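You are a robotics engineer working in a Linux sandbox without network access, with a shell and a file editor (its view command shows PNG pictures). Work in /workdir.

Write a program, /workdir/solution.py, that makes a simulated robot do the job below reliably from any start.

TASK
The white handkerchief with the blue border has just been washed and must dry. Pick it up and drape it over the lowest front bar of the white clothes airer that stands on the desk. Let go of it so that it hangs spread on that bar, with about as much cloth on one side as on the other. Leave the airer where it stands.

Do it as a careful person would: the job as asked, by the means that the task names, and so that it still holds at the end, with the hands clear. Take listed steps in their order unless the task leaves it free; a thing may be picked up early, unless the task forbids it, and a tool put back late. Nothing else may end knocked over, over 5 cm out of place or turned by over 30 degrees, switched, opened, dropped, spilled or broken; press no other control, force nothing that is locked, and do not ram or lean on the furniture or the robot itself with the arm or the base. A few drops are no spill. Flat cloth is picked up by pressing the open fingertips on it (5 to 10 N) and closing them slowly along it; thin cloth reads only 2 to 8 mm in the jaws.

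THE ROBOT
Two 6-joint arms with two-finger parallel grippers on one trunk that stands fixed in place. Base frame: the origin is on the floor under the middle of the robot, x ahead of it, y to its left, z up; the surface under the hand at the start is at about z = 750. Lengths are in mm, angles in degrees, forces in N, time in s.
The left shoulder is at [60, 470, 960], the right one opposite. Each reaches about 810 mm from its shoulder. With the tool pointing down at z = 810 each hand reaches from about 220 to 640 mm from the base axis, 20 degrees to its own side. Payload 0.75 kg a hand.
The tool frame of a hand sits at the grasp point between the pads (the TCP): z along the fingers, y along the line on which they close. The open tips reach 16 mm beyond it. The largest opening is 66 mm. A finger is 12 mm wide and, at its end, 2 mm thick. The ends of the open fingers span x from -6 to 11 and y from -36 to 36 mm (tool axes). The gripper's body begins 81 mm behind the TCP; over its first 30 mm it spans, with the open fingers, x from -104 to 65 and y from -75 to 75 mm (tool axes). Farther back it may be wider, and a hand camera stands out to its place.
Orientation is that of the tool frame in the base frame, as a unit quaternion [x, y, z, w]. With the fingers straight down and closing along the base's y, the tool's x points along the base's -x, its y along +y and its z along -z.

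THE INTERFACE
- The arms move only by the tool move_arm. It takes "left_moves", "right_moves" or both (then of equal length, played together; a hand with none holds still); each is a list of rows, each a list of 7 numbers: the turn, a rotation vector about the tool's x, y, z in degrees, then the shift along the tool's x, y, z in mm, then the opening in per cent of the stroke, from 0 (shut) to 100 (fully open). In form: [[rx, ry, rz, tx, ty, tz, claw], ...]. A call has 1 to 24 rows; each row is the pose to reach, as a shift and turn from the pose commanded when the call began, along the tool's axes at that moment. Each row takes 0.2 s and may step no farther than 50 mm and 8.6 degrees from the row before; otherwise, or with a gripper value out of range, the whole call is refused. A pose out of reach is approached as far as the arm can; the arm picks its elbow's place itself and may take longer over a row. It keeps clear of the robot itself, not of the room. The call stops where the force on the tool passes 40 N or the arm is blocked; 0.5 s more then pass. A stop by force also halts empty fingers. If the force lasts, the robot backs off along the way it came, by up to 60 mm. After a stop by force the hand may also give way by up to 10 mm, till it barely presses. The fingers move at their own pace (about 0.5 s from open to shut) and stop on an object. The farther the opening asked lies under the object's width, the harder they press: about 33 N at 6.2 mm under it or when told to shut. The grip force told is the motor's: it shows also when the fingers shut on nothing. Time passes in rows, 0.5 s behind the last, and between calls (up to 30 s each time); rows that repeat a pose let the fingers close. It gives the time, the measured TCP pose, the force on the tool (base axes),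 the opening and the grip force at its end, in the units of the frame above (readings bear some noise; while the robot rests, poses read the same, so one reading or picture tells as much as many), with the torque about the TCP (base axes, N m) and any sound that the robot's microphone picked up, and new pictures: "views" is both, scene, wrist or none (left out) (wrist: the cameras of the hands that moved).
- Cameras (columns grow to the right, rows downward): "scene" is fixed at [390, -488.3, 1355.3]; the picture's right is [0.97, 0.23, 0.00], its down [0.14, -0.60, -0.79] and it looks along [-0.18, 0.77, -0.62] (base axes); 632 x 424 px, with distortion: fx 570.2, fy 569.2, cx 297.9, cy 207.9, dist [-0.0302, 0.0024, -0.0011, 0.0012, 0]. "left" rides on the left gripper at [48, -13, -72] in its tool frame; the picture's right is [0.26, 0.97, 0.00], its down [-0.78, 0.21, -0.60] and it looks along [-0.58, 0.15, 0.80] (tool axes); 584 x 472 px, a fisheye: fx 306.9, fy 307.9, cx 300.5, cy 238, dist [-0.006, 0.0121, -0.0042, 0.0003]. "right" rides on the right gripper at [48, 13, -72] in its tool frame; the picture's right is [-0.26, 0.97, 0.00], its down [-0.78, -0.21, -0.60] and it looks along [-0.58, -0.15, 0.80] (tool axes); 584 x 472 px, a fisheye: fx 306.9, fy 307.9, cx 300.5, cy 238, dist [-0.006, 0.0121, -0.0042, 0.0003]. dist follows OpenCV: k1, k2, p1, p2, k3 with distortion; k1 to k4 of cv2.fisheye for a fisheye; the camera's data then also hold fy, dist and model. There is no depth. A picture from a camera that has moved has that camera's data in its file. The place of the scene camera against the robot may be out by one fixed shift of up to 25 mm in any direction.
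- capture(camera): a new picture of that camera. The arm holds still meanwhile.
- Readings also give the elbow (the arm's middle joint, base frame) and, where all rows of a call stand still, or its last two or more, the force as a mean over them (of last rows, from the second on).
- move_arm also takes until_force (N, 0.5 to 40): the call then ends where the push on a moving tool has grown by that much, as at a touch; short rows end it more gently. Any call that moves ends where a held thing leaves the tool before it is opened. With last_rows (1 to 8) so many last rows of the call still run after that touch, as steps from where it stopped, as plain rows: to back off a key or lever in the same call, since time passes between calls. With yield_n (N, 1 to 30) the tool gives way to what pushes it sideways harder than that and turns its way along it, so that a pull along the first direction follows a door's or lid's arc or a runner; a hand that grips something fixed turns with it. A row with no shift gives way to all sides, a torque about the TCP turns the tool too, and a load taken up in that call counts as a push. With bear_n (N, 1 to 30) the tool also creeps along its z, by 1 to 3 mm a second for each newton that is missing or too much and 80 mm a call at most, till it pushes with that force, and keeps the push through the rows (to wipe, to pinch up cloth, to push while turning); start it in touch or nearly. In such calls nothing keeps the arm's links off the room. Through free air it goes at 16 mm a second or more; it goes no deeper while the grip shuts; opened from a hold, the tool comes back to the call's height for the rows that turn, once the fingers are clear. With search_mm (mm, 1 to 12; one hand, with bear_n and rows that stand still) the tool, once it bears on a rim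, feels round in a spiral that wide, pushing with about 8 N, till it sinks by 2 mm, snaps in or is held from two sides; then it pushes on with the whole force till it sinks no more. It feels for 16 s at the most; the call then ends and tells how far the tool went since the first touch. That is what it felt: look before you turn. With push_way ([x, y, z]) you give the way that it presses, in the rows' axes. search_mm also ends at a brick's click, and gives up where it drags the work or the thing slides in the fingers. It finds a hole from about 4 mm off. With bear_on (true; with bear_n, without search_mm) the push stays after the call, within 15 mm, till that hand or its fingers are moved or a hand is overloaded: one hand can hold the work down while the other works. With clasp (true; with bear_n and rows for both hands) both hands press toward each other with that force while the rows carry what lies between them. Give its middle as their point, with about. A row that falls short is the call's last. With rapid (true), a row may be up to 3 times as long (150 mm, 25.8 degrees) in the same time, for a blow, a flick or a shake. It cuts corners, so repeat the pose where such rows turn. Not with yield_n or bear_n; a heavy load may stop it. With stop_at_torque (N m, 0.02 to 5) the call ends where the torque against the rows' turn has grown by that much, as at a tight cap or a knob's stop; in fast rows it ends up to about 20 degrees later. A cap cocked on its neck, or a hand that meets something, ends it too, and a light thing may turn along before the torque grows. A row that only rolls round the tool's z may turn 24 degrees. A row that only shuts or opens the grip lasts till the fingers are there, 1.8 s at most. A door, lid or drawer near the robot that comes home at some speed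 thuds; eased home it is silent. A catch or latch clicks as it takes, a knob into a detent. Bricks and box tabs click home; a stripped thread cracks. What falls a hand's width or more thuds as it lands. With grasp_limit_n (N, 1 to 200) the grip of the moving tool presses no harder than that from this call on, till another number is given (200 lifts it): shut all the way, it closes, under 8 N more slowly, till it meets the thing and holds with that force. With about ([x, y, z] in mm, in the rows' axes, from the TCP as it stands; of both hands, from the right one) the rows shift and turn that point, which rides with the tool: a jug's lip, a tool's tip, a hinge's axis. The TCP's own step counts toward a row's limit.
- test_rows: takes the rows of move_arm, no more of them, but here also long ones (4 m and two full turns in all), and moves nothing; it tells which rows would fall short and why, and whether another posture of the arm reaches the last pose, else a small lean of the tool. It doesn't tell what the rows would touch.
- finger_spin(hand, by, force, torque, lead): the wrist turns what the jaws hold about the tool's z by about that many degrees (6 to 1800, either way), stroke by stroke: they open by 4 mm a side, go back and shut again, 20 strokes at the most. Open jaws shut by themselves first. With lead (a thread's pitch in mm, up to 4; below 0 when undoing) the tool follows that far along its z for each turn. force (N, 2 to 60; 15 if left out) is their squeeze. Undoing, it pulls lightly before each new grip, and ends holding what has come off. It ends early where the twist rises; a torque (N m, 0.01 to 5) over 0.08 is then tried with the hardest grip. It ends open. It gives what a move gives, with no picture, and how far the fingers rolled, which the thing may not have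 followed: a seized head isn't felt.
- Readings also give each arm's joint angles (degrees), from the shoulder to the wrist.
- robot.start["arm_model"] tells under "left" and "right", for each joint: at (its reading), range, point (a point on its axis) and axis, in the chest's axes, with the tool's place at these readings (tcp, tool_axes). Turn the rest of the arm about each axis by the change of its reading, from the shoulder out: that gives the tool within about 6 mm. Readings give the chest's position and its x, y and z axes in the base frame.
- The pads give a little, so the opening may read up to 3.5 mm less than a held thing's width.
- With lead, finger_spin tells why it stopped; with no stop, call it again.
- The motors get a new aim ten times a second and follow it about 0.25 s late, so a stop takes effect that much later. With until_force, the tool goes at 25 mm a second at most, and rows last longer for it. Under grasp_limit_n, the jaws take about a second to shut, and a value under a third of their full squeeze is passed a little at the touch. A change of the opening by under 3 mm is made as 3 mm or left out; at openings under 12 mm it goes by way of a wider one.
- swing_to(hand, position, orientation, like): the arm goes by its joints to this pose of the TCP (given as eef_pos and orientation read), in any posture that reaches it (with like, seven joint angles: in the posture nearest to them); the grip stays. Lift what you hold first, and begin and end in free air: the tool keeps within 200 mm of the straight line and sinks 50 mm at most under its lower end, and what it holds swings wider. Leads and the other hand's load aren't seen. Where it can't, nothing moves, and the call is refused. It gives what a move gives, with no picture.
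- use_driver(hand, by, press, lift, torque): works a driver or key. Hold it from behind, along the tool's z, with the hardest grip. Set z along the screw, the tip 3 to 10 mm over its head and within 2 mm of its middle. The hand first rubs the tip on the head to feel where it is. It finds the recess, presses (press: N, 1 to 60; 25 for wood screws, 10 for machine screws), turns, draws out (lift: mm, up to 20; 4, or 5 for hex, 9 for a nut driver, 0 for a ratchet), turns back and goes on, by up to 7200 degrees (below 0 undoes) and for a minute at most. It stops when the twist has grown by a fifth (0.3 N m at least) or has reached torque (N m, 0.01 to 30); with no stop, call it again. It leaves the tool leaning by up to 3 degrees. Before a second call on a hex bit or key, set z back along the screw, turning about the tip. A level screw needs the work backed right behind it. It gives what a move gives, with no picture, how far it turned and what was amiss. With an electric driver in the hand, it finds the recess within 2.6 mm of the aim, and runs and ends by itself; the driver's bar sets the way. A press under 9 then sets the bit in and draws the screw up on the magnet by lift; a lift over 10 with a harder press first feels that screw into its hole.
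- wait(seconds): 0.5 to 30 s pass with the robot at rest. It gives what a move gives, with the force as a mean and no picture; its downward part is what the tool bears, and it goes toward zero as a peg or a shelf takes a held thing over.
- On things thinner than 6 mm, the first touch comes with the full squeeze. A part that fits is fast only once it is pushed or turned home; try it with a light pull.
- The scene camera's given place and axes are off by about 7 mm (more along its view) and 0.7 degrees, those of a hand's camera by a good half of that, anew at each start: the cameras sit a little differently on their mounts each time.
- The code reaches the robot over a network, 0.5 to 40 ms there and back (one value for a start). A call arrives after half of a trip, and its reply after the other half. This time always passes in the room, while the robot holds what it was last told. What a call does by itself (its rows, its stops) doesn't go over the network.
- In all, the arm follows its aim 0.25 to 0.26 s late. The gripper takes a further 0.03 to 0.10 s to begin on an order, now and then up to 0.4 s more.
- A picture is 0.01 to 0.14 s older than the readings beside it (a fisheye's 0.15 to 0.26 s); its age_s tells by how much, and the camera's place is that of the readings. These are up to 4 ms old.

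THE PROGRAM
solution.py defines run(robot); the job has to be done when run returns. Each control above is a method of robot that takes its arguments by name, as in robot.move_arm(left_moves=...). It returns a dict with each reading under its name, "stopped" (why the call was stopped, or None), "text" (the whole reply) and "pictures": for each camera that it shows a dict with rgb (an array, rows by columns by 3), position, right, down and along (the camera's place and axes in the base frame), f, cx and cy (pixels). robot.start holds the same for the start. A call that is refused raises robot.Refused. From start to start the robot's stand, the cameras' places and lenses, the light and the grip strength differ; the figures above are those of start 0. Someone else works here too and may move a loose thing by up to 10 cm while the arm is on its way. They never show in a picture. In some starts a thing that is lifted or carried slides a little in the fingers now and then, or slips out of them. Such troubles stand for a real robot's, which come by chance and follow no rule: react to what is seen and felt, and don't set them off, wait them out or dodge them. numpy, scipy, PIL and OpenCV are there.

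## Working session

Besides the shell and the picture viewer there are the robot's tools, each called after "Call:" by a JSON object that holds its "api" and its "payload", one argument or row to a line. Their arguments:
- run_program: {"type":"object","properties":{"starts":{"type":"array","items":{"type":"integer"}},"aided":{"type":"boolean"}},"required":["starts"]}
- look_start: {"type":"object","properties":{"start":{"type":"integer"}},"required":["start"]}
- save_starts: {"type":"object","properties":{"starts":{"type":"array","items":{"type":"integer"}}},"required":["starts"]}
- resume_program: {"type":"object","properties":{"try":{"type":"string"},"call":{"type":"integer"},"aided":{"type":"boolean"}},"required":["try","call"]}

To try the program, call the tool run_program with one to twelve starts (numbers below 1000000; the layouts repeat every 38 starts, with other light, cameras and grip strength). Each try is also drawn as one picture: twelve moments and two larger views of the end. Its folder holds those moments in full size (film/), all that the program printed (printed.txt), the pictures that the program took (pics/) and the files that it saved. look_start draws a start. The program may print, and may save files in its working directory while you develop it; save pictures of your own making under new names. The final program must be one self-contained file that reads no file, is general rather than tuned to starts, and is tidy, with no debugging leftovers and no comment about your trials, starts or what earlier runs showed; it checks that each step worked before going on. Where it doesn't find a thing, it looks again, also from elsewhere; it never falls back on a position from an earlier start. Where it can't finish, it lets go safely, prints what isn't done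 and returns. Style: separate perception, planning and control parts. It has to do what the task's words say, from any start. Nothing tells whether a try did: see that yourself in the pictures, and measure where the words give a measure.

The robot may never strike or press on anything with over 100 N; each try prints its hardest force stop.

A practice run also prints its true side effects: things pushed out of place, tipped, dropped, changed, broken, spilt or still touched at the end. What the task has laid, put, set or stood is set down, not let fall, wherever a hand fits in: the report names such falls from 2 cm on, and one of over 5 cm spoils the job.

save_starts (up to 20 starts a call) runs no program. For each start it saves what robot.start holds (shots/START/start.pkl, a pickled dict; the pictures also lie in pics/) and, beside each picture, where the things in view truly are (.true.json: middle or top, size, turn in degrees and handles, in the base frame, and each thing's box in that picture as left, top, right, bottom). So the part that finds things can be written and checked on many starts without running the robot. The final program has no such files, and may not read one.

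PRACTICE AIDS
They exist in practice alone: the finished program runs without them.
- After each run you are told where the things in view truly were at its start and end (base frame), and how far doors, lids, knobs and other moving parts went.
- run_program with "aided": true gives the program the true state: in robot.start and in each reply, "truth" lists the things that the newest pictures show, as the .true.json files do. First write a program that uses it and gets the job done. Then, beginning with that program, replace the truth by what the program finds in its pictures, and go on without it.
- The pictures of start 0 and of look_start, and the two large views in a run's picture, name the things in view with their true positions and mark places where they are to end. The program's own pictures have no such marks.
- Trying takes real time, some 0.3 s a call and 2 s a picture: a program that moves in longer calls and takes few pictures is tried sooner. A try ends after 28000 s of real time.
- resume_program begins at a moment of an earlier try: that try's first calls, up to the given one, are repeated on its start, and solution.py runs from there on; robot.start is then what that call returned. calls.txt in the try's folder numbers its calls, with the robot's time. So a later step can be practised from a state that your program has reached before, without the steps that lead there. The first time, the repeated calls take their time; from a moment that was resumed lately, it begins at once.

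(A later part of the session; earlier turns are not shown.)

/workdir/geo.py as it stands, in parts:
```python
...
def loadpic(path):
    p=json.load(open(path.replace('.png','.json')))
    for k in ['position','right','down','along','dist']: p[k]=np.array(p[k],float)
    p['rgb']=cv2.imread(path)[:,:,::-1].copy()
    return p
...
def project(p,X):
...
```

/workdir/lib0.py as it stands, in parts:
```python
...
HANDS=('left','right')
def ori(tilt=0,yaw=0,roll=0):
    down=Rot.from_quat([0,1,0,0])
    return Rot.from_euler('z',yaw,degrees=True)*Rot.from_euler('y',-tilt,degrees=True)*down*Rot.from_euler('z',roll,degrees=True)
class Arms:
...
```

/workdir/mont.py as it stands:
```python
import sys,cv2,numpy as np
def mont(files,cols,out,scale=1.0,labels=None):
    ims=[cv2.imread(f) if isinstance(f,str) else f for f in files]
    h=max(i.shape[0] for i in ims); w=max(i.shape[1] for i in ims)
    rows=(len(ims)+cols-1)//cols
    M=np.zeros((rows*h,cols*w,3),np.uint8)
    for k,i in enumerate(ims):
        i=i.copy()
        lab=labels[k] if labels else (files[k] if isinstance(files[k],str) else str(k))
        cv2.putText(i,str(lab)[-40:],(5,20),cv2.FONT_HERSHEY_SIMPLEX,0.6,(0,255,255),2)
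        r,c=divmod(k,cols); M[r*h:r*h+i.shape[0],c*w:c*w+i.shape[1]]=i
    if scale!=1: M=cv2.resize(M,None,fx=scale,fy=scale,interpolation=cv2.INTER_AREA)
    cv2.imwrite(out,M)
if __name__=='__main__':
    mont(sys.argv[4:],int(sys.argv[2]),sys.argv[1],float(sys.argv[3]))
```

Call:
{"api": "run_program", "payload": {
  "starts": [14],
  "aided": true
}}

```text
start 14: the program ran to its end; ended at 46 s after 15 calls; force stops 0; side effects: none; picture: runs/008_start14/film.png
truly, at the start (base frame, mm): white handkerchief middle [292.0, -49.0, 750.0], its own corners [[142.0, 93.0, 721.0], [147.0, -207.0, 742.0], [451.0, -192.0, 751.0], [428.0, 118.0, 751.0]], 93% lying open
truly, at the end (base frame, mm): white handkerchief middle [426.0, 35.0, 795.0], its own corners [[518.0, 41.0, 754.0], [525.0, -19.0, 756.0], [469.0, 84.0, 810.0], [376.0, 89.0, 774.0]], 22% lying open
truly, parts that move: lint roller drum turns from 0 (shut) to 360 (open) degrees: -0 at the start, -0 to -0 on the way, -0 at the end; spray bottle trigger turns from 0 (shut) to 20 (open) degrees: -0 at the start, -0 to -0 on the way, -0 at the end; iron heat dial turns from 0 (shut) to 270 (open) degrees: 0 at the start, 0 to 0 on the way, 0 at the end
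2.0 0.18
down left t 31.9 cmd [482.  49. 987.] err [-1.1 -0.8  6.9] rerr [-0.7 -0.   0.4] F [-4.0, 4.3, 3.8] w 1.8 q [60, 31, 0, 78, -66, 55, 93] 
down right t 31.9 cmd [ 482. -189.  987.] err [-0.1  0.2  9.2] rerr [ 0.7 -0.6 -0. ] F [0.2, 1.5, 5.5] w 0.0 q [48, 11, 0, 109, -78, 41, 104] 
   cloth [450.0, 38.0, 858.0] [[482.0, 101.0, 896.0], [509.0, -14.0, 759.0], [503.0, 3.0, 752.0], [518.0, 60.0, 976.0]] 997.0 0.22
arc left t 36.5 cmd [329.  49. 872.] err [ 0.2 -3.2  8.2] rerr [-0.8 -0.7  0.1] F [-0.2, -3.5, 4.7] w 1.8 q [70, 28, 0, 93, -43, 53, 95] 
arc right t 36.5 cmd [ 329. -189.  872.] err [2.7 1.8 7.6] rerr [ 0.6 -0.7 -0. ] F [-0.4, 1.2, 5.3] w 0.0 q [61, 8, 0, 125, -52, 40, 101] 
   cloth [423.0, 32.0, 814.0] [[513.0, 72.0, 754.0], [519.0, -4.0, 764.0], [480.0, 42.0, 776.0], [355.0, 62.0, 853.0]] 887.0 0.21
arc left t 39.5 cmd [374.  49. 779.] err [-1.6 -0.3  4. ] rerr [-0.4 -0.   0.4] F [-7.2, 12.9, 6.5] w 1.8 q [65, 41, 0, 91, -49, 43, 101] 
arc right t 39.5 cmd [ 374. -189.  779.] err [-0.1 -1.1  4.4] rerr [-0.1 -0.3  0.1] F [-5.9, -7.8, 7.1] w 0.0 q [55, 26, 0, 122, -73, 30, 120] 
   cloth [430.0, 32.0, 795.0] [[518.0, 43.0, 753.0], [525.0, -17.0, 755.0], [476.0, 66.0, 817.0], [397.0, 68.0, 767.0]] 893.0 0.2
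open left t 41.2 cmd [374.  49. 779.] err [-0.6 -1.2  4.1] rerr [-0.3 -0.1  0.1] F [-3.4, 5.6, 5.4] w 39.9 q [65, 41, 0, 91, -49, 43, 100] 
open right t 41.2 cmd [ 374. -189.  779.] err [ 0.4 -0.4  3.7] rerr [ 0.2 -0.2  0.1] F [-5.1, -3.6, 5.0] w 39.9 q [54, 26, 0, 122, -74, 29, 120] 
   cloth [429.0, 35.0, 795.0] [[518.0, 41.0, 754.0], [525.0, -19.0, 756.0], [469.0, 84.0, 809.0], [393.0, 80.0, 772.0]] 879.0 0.21
away left t 44.2 cmd [276.  49. 877.] err [  2.5   0.6 -12.2] rerr [ 1.1 -0.  -0. ] F [4.9, -16.6, -5.5] w 39.9 q [76, 27, 0, 98, -43, 55, 101] 
away right t 44.2 cmd [ 276. -189.  877.] err [ 1.7  0.2 -4.9] rerr [-0.8 -0.2 -0.2] F [6.1, 12.2, -6.8] w 39.9 q [70, 6, 0, 129, -51, 44, 108] 
   cloth [426.0, 35.0, 795.0] [[518.0, 41.0, 754.0], [525.0, -19.0, 756.0], [469.0, 84.0, 810.0], [376.0, 89.0, 774.0]] 879.0 0.22
away left t 46.2 cmd [ 280.   49. 1000.] err [ -1.   -0.1 -16.4] rerr [ 1.9  0.4 -0.2] F [0.1, -1.7, -9.3] w 66.1 q [70, 20, 0, 80, -20, 76, 74] 
away right t 46.2 cmd [ 280. -189. 1000.] err [-0.4 -0.8 -8. ] rerr [-1.3  0.2 -0.1] F [1.5, 2.6, -7.8] w 66.1 q [62, -5, 0, 111, -20, 66, 68] 
   cloth [426.0, 35.0, 795.0] [[518.0, 41.0, 754.0], [525.0, -19.0, 756.0], [469.0, 84.0, 810.0], [376.0, 89.0, 774.0]] 879.0 0.22
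```

```bash
cd /workdir; d=$(ls -d runs/* | tail -1); cut -c1-200 $d/printed.txt; python3 mont.py tmp/m1.png 4 0.75 $(ls $d/pics/0*_scene.png | tail -n +2)
```

```text
 left t 0.0 cmd [ 270.  108. 1078.] err [0. 0. 0.] rerr [0. 0. 0.] F [0.0, -0.6, 0.5] w 66.1 q [60, 13, 0, 70, 0, 98, 60] 
 right t 0.0 cmd [ 359. -214. 1043.] err [0. 0. 0.] rerr [0. 0. 0.] F [-0.6, 0.1, -0.6] w 66.1 q [40, 7, 0, 84, 0, 89, 40] 
 left t 1.8 cmd [308.  86. 908.] err [-1.1 -1.2  7.3] rerr [-1.2  0.2  0.6] F [0.6, -1.8, 6.1] w 39.9 q [71, 17, 0, 103, -41, 54, 94] 
 right t 1.8 cmd [ 319. -162.  908.] err [2.6 0.5 8.9] rerr [ 0.8 -0.4 -0.6] F [0.3, 2.0, 5.9] w 39.9 q [64, 7, 0, 118, -45, 48, 94] 
 left t 3.9 cmd [406.  86. 787.] err [-3.4  0.7  3.2] rerr [-0.1  0.3  0.1] F [-7.7, 11.7, 6.6] w 39.9 q [59, 37, 0, 96, -51, 39, 98] 
 right t 3.9 cmd [ 417. -162.  787.] err [-1.5 -1.   3.8] rerr [ 0.  -0.3 -0.1] F [-7.5, -7.7, 5.6] w 39.9 q [52, 30, 0, 111, -63, 31, 106] 
press left t 6.4 cmd [406.  86. 751.] err [ 4.4 -6.9 18. ] rerr [-0.8 -1.1 -0.7] F [-9.0, 12.3, 17.7] w 39.9 q [59, 41, 0, 95, -56, 37, 103] 
press right t 6.4 cmd [ 417. -162.  751.] err [ 6.2  4.2 17.3] rerr [ 1.3 -1.7 -0.2] F [-7.9, -8.5, 17.7] w 39.2 q [52, 35, 0, 110, -71, 29, 115] 
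shut left t 14.6 cmd [406.  86. 751.] err [ 6.4 -7.1 17.8] rerr [-1.3 -1.3 -0.3] F [-2.1, 2.0, 14.1] w 1.8 q [59, 42, 0, 94, -56, 36, 104] 
shut right t 14.6 cmd [ 417. -162.  751.] err [ 6.2  8.5 16.8] rerr [ 1.5 -1.6  0.2] F [-1.2, 1.8, 12.8] w 3.8 q [52, 35, 0, 109, -71, 29, 115] 
lift left t 16.4 cmd [383.  86. 802.] err [  0.8   2.  -13. ] rerr [0.8 0.7 0.4] F [9.2, -12.1, -9.9] w 1.8 q [61, 37, 0, 98, -51, 40, 100] 
lift right t 16.4 cmd [ 394. -162.  802.] err [  1.4  -1.4 -10.8] rerr [-0.8  0.4 -0.4] F [8.6, 10.0, -10.6] w 0.0 q [54, 29, 0, 113, -62, 32, 106] 
   cloth [284.0, -46.0, 751.0] [[140.0, 91.0, 709.0], [147.0, -208.0, 734.0], [455.0, -174.0, 751.0], [410.0, 101.0, 759.0]] 782.0 0.89
lift left t 18.7 cmd [308.  86. 908.] err [  1.8  -0.5 -10.6] rerr [0.8 0.3 0.4] F [7.1, -15.9, -6.0] w 1.8 q [70, 20, 0, 103, -42, 54, 95] 
lift right t 18.7 cmd [ 319. -162.  908.] err [ 2.   1.5 -7.2] rerr [-0.8  0.1 -0.5] F [5.9, 10.3, -6.0] w 0.0 q [65, 9, 0, 118, -46, 47, 95] 
lift left t 22.0 cmd [ 370.   49. 1100.] err [-2.9  0.3 -6.3] rerr [ 0.1  0.5 -0.5] F [-4.8, 10.9, -7.0] w 1.8 q [71, 17, 0, 77, -54, 72, 81] 
lift right t 22.0 cmd [ 370. -189. 1100.] err [ -1.8   2.6 -12.2] rerr [-1.4  0.8  0.2] F [1.7, 1.7, -8.1] w 0.0 q [63, -6, 0, 108, -55, 62, 82] 
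   cloth [354.0, 43.0, 890.0] [[426.0, 117.0, 830.0], [242.0, -44.0, 752.0], [413.0, 111.0, 818.0], [402.0, 59.0, 1071.0]] 1094.0 0.24
high left t 24.0 cmd [ 390.   49. 1195.] err [-1.2  1.5 -3.9] rerr [ 0.2  0.7 -0.1] F [-3.4, 13.8, -8.2] w 1.8 q [71, 17, 0, 67, -66, 75, 77] 
high right t 24.0 cmd [ 390. -189. 1195.] err [ -0.4   3.5 -12.8] rerr [-1.3  1.  -0.2] F [1.8, 2.3, -7.7] w 0.0 q [63, -7, 0, 99, -68, 65, 81] 
   cloth [394.0, 49.0, 985.0] [[453.0, 131.0, 929.0], [332.0, 8.0, 788.0], [447.0, 122.0, 926.0], [428.0, 60.0, 1177.0]] 1197.0 0.2
over left t 27.4 cmd [ 489.   49. 1195.] err [-3.   2.7  1.2] rerr [-0.2  0.4  0.1] F [-12.2, 20.7, -10.2] w 1.8 q [60, 27, 0, 50, -62, 68, 66] 
over right t 27.4 cmd [ 489. -189. 1195.] err [-2.7 -2.6  3.3] rerr [ 0.   0.2 -0.4] F [-10.3, -9.8, -6.2] w 0.0 q [50, 2, 0, 87, -63, 54, 72] 
   cloth [479.0, 47.0, 991.0] [[555.0, 112.0, 928.0], [416.0, -6.0, 801.0], [560.0, 119.0, 929.0], [525.0, 62.0, 1182.0]] 1202.0 0.18
down left t 31.9 cmd [482.  49. 987.] err [-1.1 -0.8  6.9] rerr [-0.7 -0.   0.4] F [-4.0, 4.3, 3.8] w 1.8 q [60, 31, 0, 78, -66, 55, 93] 
down right t 31.9 cmd [ 482. -189.  987.] err [-0.1  0.2  9.2] rerr [ 0.7 -0.6 -0. ] F [0.2, 1.5, 5.5] w 0.0 q [48, 11, 0, 109, -78, 41, 104] 
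   cloth [450.0, 38.0, 858.0] [[482.0, 101.0, 896.0], [509.0, -14.0, 759.0], [503.0, 3.0, 752.0], [518.0, 60.0, 976.0]] 997.0 0.22
arc left t 36.5 cmd [329.  49. 872.] err [ 0.2 -3.2  8.2] rerr [-0.8 -0.7  0.1] F [-0.2, -3.5, 4.7] w 1.8 q [70, 28, 0, 93, -43, 53, 95] 
arc right t 36.5 cmd [ 329. -189.  872.] err [2.7 1.8 7.6] rerr [ 0.6 -0.7 -0. ] F [-0.4, 1.2, 5.3] w 0.0 q [61, 8, 0, 125, -52, 40, 101] 
   cloth [423.0, 32.0, 814.0] [[513.0, 72.0, 754.0], [519.0, -4.0, 764.0], [480.0, 42.0, 776.0], [355.0, 62.0, 853.0]] 887.0 0.21
arc left t 39.5 cmd [374.  49. 779.] err [-1.6 -0.3  4. ] rerr [-0.4 -0.   0.4] F [-7.2, 12.9, 6.5] w 1.8 q [65, 41, 0, 91, -49, 43, 101] 
arc right t 39.5 cmd [ 374. -189.  779.] err [-0.1 -1.1  4.4] rerr [-0.1 -0.3  0.1] F [-5.9, -7.8, 7.1] w 0.0 q [55, 26, 0, 122, -73, 30, 120] 
   cloth [430.0, 32.0, 795.0] [[518.0, 43.0, 753.0], [525.0, -17.0, 755.0], [476.0, 66.0, 817.0], [397.0, 68.0, 767.0]] 893.0 0.2
open left t 41.2 cmd [374.  49. 779.] err [-0.6 -1.2  4.1] rerr [-0.3 -0.1  0.1] F [-3.4, 5.6, 5.4] w 39.9 q [65, 41, 0, 91, -49, 43, 100] 
open right t 41.2 cmd [ 374. -189.  779.] err [ 0.4 -0.4  3.7] rerr [ 0.2 -0.2  0.1] F [-5.1, -3.6, 5.0] w 39.9 q [54, 26, 0, 122, -74, 29, 120] 
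   cloth [429.0, 35.0, 795.0] [[518.0, 41.0, 754.0], [525.0, -19.0, 756.0], [469.0, 84.0, 809.0], [393.0, 80.0, 772.0]] 879.0 0.21
away left t 44.2 cmd [276.  49. 877.] err [  2.5   0.6 -12.2] rerr [ 1.1 -0.  -0. ] F [4.9, -16.6, -5.5] w 39.9 q [76, 27, 0, 98, -43, 55, 101] 
away right t 44.2 cmd [ 276. -189.  877.] err [ 1.7  0.2 -4.9] rerr [-0.8 -0.2 -0.2] F [6.1, 12.2, -6.8] w 39.9 q [70, 6, 0, 129, -51, 44, 108] 
   cloth [426.0, 35.0, 795.0] [[518.0, 41.0, 754.0], [525.0, -19.0, 756.0], [469.0, 84.0, 810.0], [376.0, 89.0, 774.0]] 879.0 0.22
away left t 46.2 cmd [ 280.   49. 1000.] err [ -1.   -0.1 -16.4] rerr [ 1.9  0.4 -0.2] F [0.1, -1.7, -9.3] w 66.1 q [70, 20, 0, 80, -20, 76, 74] 
away right t 46.2 cmd [ 280. -189. 1000.] err [-0.4 -0.8 -8. ] rerr [-1.3  0.2 -0.1] F [1.5, 2.6, -7.8] w 66.1 q [62, -5, 0, 111, -20, 66, 68] 
   cloth [426.0, 35.0, 795.0] [[518.0, 41.0, 754.0], [525.0, -19.0, 756.0], [469.0, 84.0, 810.0], [376.0, 89.0, 774.0]] 879.0 0.22
```

View /workdir/tmp/m1.png

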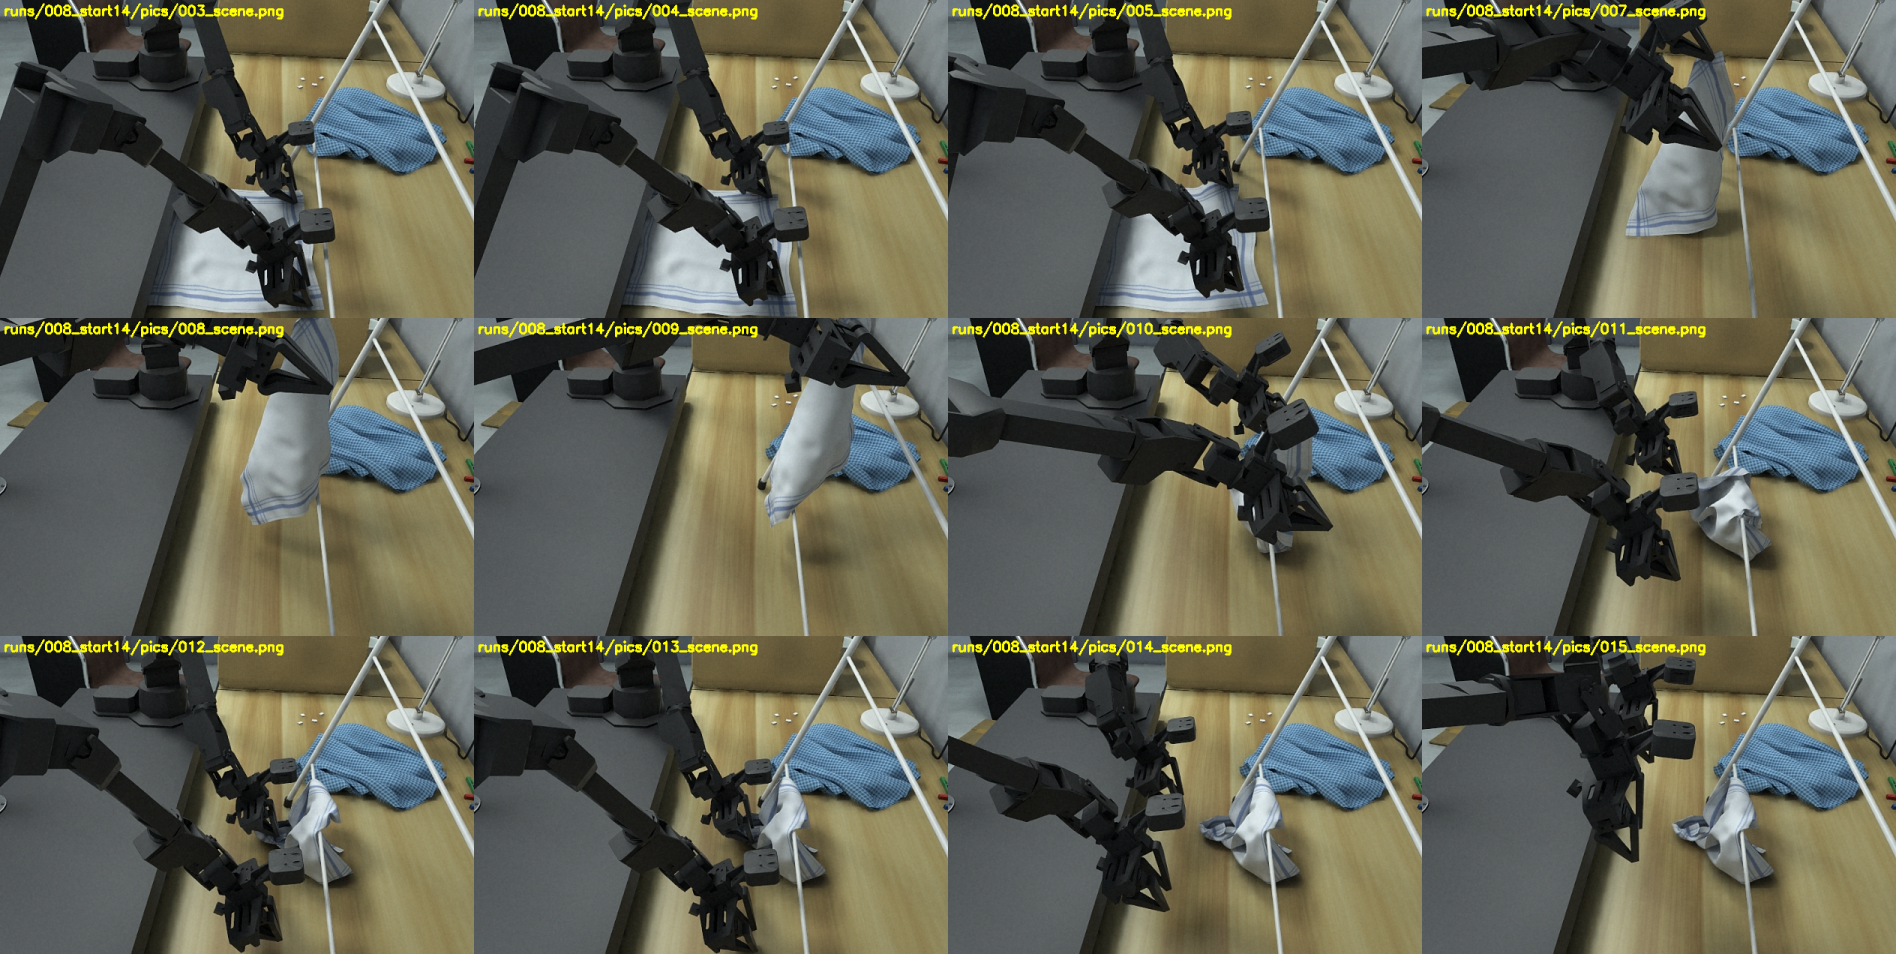

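```bash
cd /workdir; d=$(ls -d runs/* | tail -1); python3 mont.py tmp/m1.png 3 1 $d/pics/00[345]_right.png $d/pics/00[345]_left.png
```

```text
(no output)
```

View /workdir/tmp/m1.png

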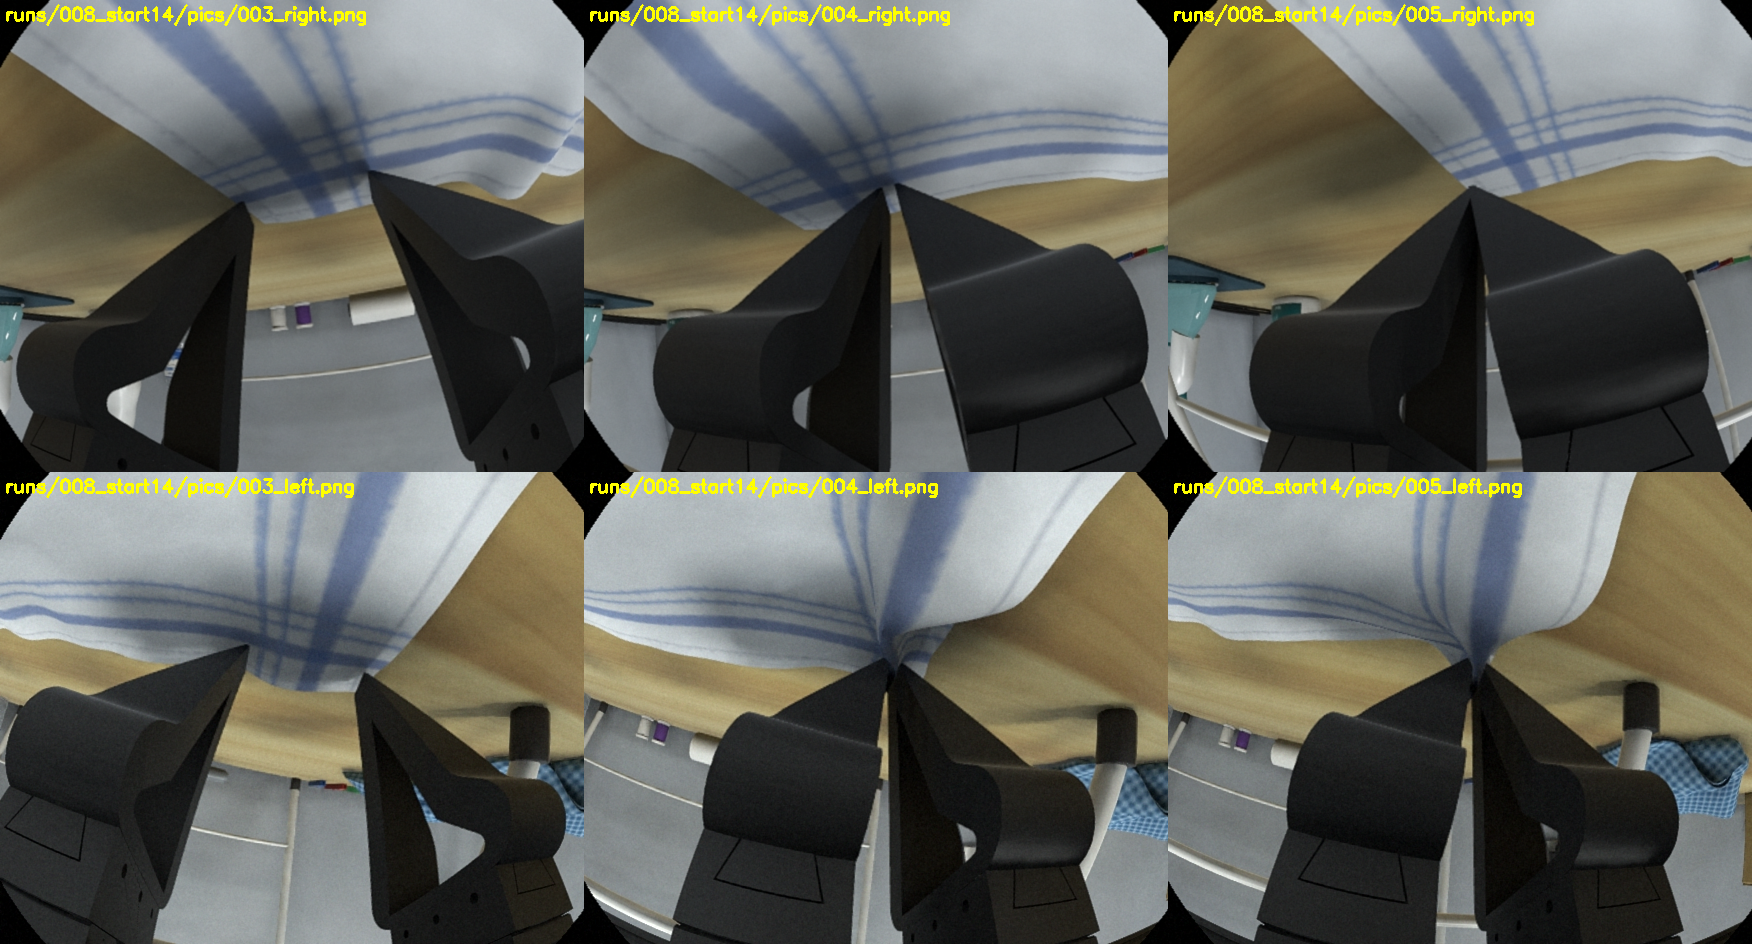

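```bash
cd /workdir; cat >> geo.py <<'E'
def rectify(p,x0=150,x1=800,y0=-550,y1=450,s=1.5,z=750):
    xs=np.arange(x1,x0,-s); ys=np.arange(y1,y0,-s)
    X,Y=np.meshgrid(xs,ys,indexing='ij')
    uv=project(p,np.c_[X.ravel(),Y.ravel(),np.full(X.size,z)]).astype(np.float32).reshape(*X.shape,2)
    return cv2.remap(p['rgb'][:,:,::-1],uv[...,0],uv[...,1],cv2.INTER_LINEAR)
E
python3 -c "
from geo import *; from mont import mont
fs=['runs/006_start14/pics/'+n+'.png' for n in ['000_left','000_right','001_left','001_right','002_left','002_right','007_left','007_right']]+['runs/007_start14/pics/001_left.png','runs/007_start14/pics/001_right.png','runs/007_start14/pics/002_left.png','runs/007_start14/pics/002_right.png']
mont([rectify(loadpic(f)) for f in fs],3,'tmp/m1.png',0.9,fs)"
```

```text
(no output)
```

View /workdir/tmp/m1.png

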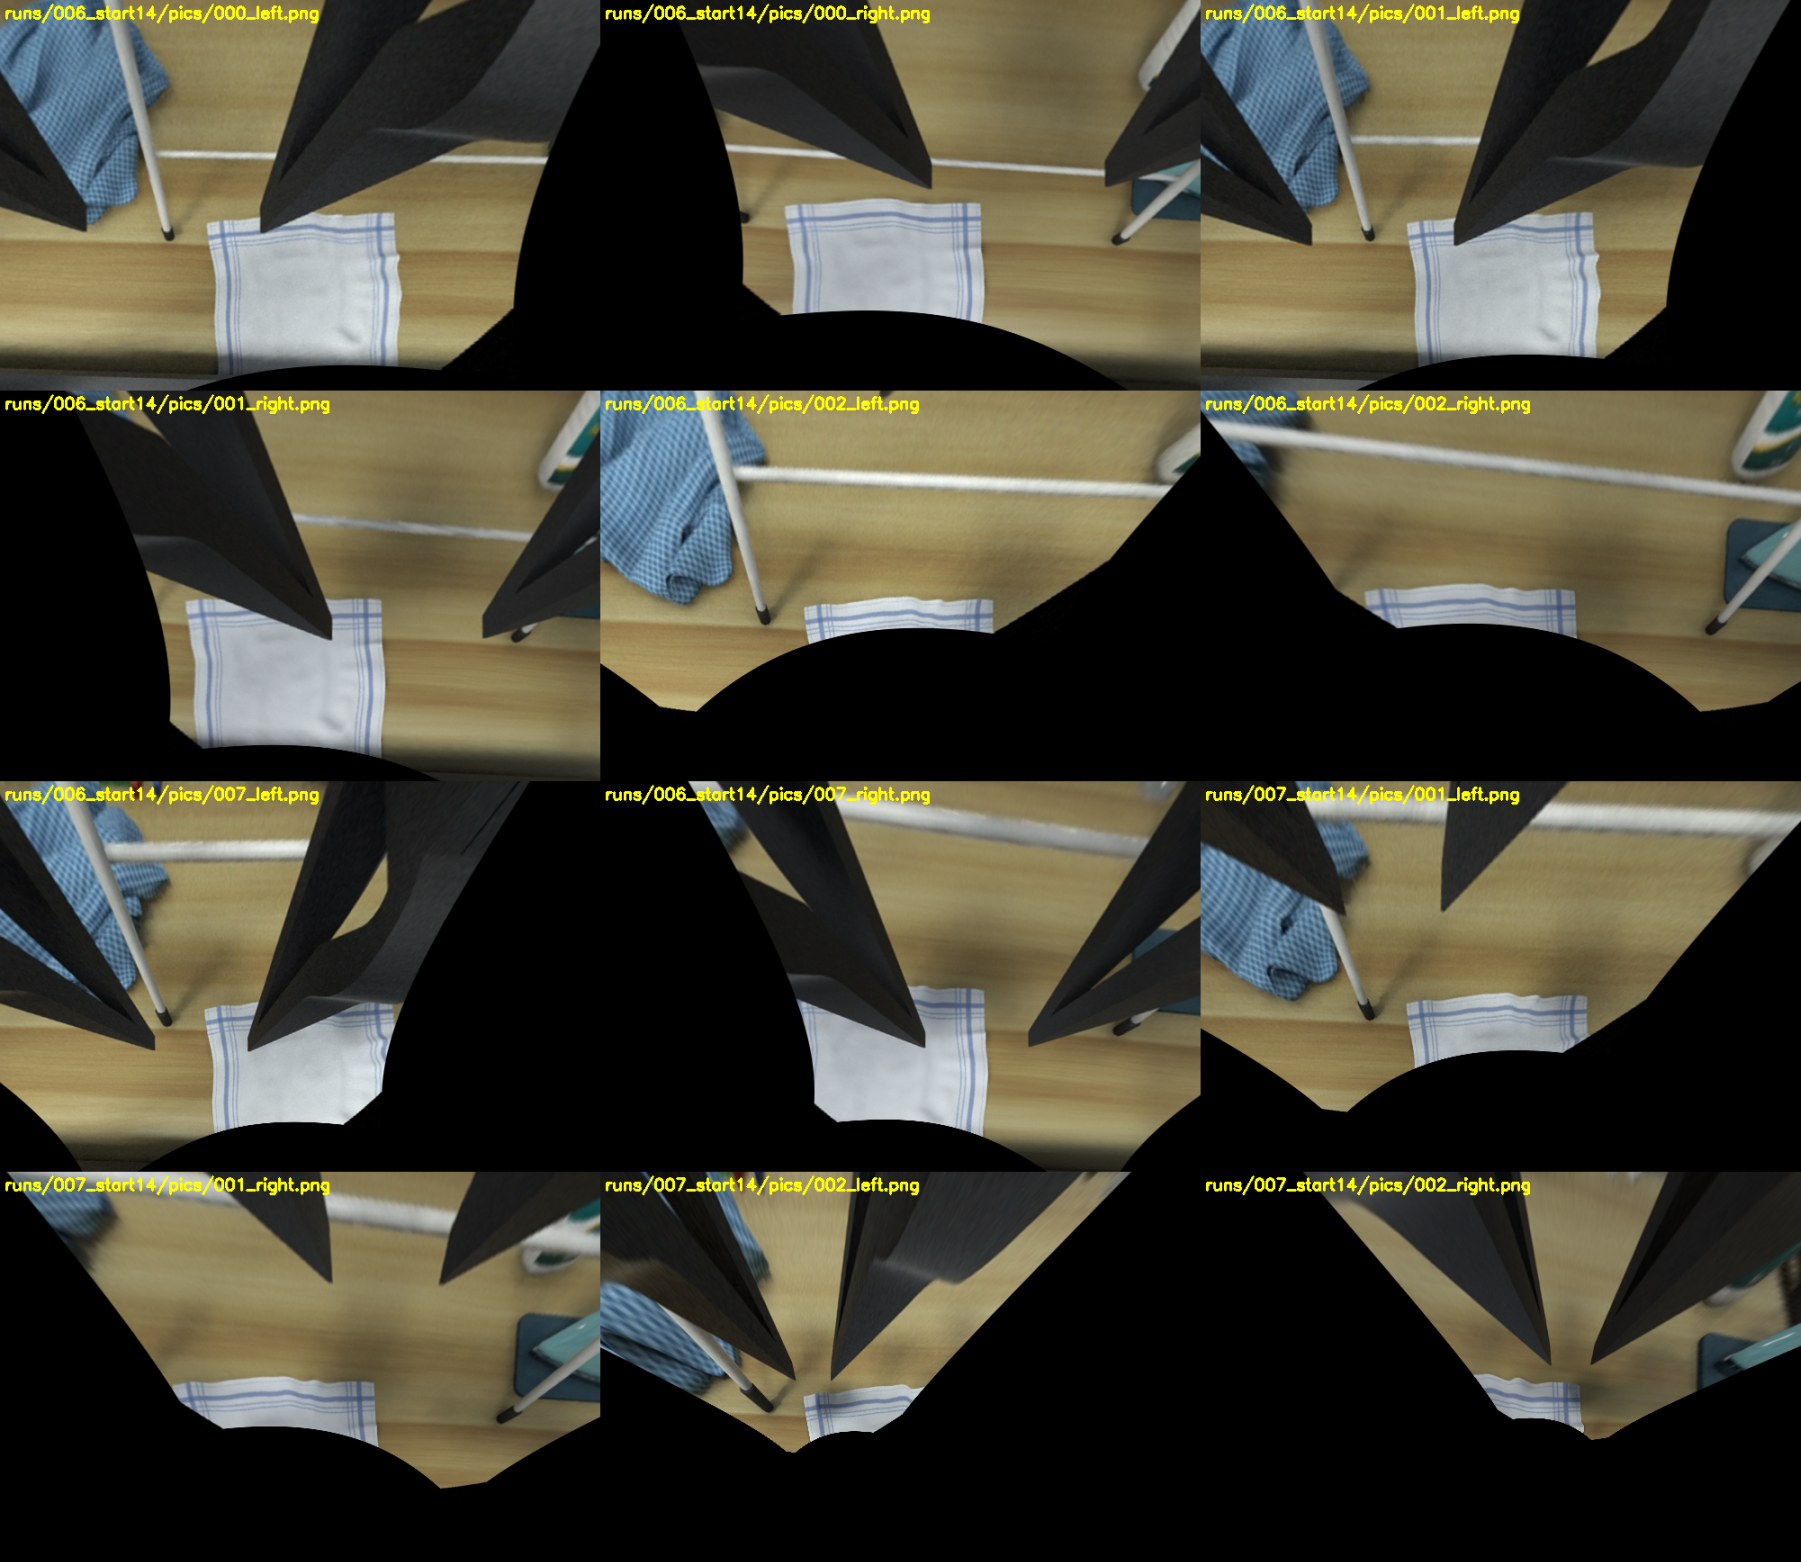

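```bash
cd /workdir; cat >> geo.py <<'E'
def unwrap(p,a0=-100,a1=70,da=0.25,T=1.6,dt=0.008):
    al=np.radians(np.arange(a1,a0,-da)); t=np.arange(T,-T,-dt)
    A,Tt=np.meshgrid(al,t,indexing='ij')
    D=np.stack([np.cos(A),Tt,np.sin(A)],-1).reshape(-1,3)
    uv=project(p,p['position']+100*D).astype(np.float32).reshape(*A.shape,2)
    return cv2.remap(p['rgb'][:,:,::-1],uv[...,0],uv[...,1],cv2.INTER_LINEAR)
E
python3 -c "
from geo import *; from mont import mont
fs=['runs/006_start14/pics/'+n+'.png' for n in ['002_left','002_right']]+['runs/007_start14/pics/%s_%s.png'%(n,h) for n in ('001','002','003') for h in ('left','right')]
mont([unwrap(loadpic(f)) for f in fs],4,'tmp/m1.png',1,fs)"
```

```text
(no output)
```

View /workdir/tmp/m1.png

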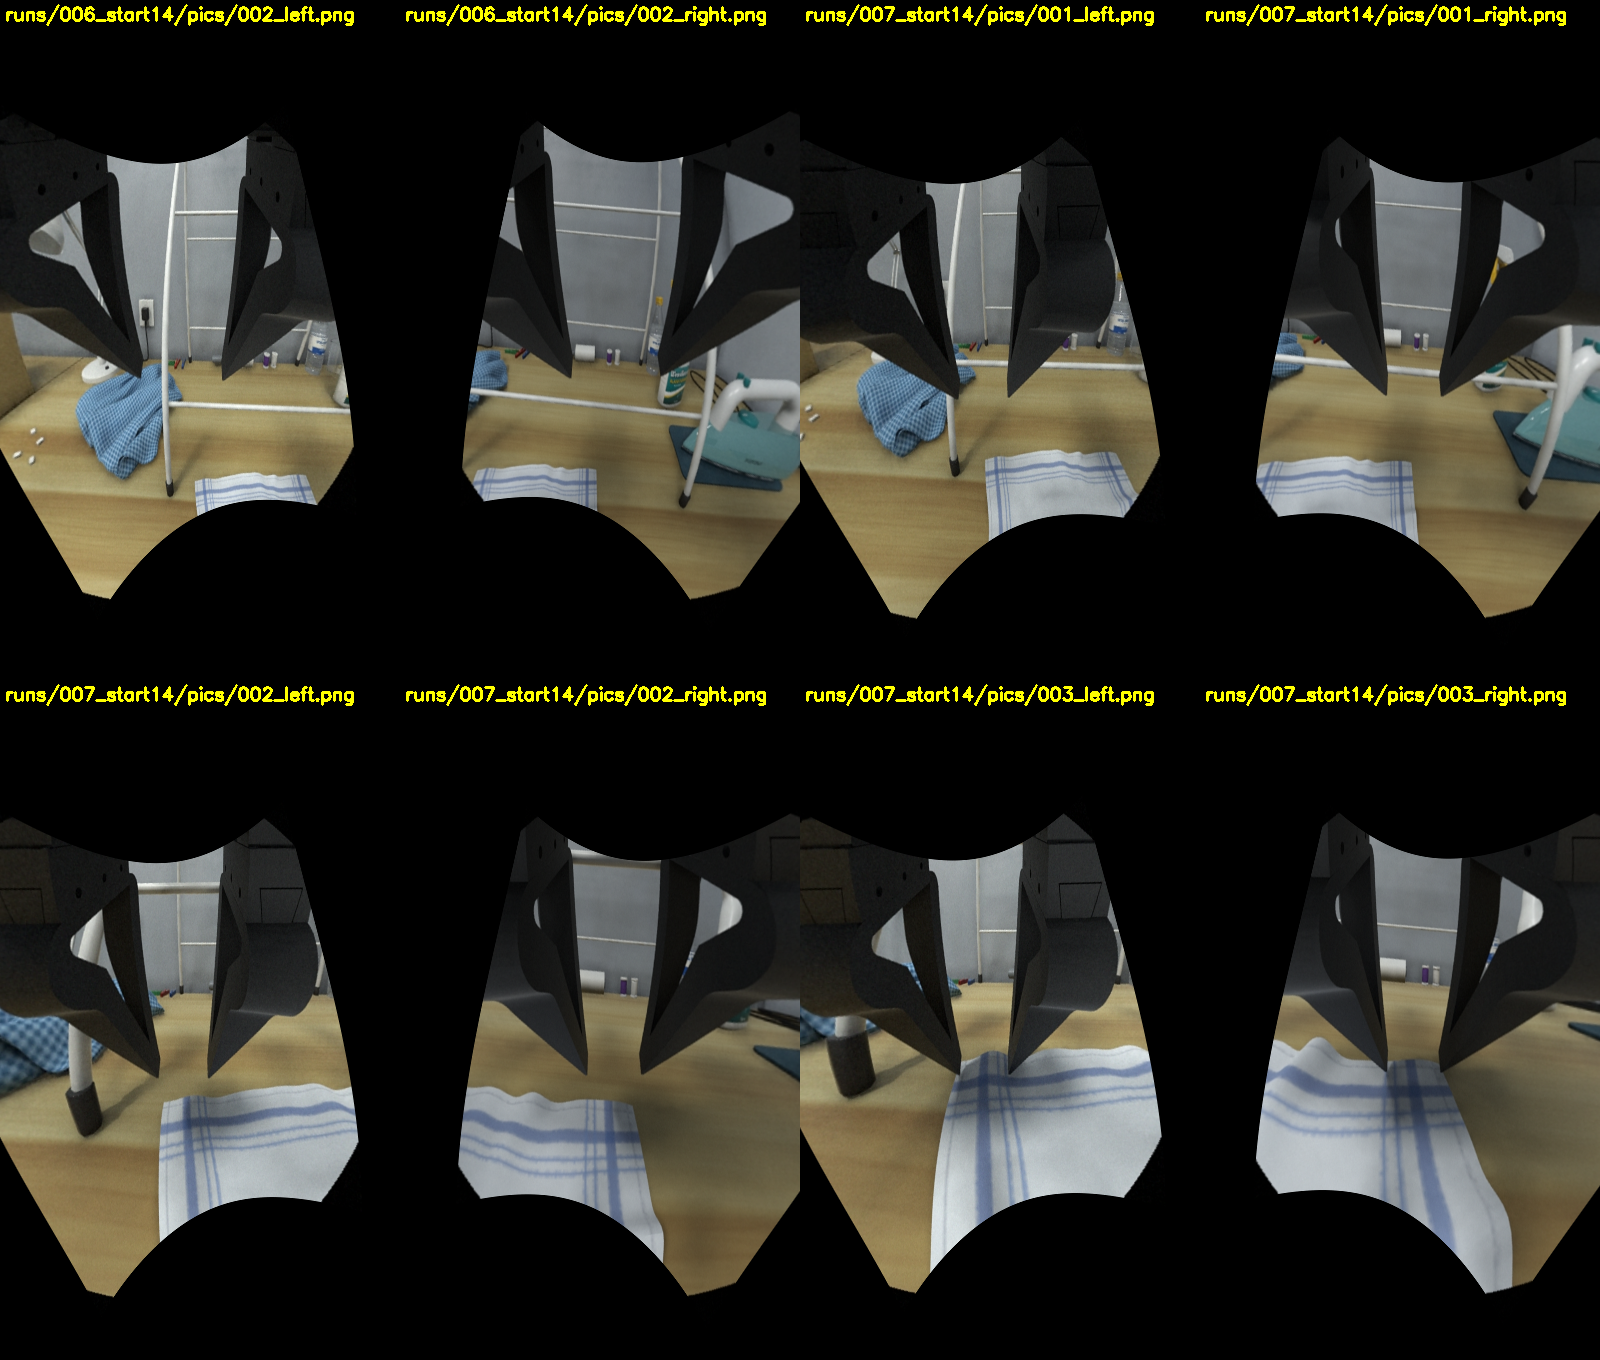

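```bash
cd /workdir; cat lib0.py > solution.py; cat >> solution.py <<'E'
def run(robot):
    a=Arms(robot)
    c=[t for t in robot.start['truth'] if 'handk' in t['name']][0]; C=np.array(c['own_corners'])
    log=[robot.start]
    P={'left':C[3]+[-22,-32,18],'right':C[2]+[-34,30,18]}
    def go(f,t,g=100,**k):
        r=a.go({h:(f(h),ori(t),g) for h in HANDS},views='wrist',hold=1,**k); log.append(r)
    Y={'left':100,'right':-160}
    z=ori(35).apply([0,0,1])
    go(lambda h:[270,Y[h],1040],0)
    go(lambda h:[290,Y[h],1060],35)
    go(lambda h:[270,Y[h],960],35)
    go(lambda h:P[h]-z*150,35)
    go(lambda h:P[h]-z*50,35)
    go(lambda h:P[h]+[0,0,-16],35,step=8)
    go(lambda h:P[h]-z*150,35,step=15)
    go(lambda h:[370,Y[h]-40,1190],70)
    pickle.dump(log,open('log.pkl','wb'))
E
```

```text
(no output)
```

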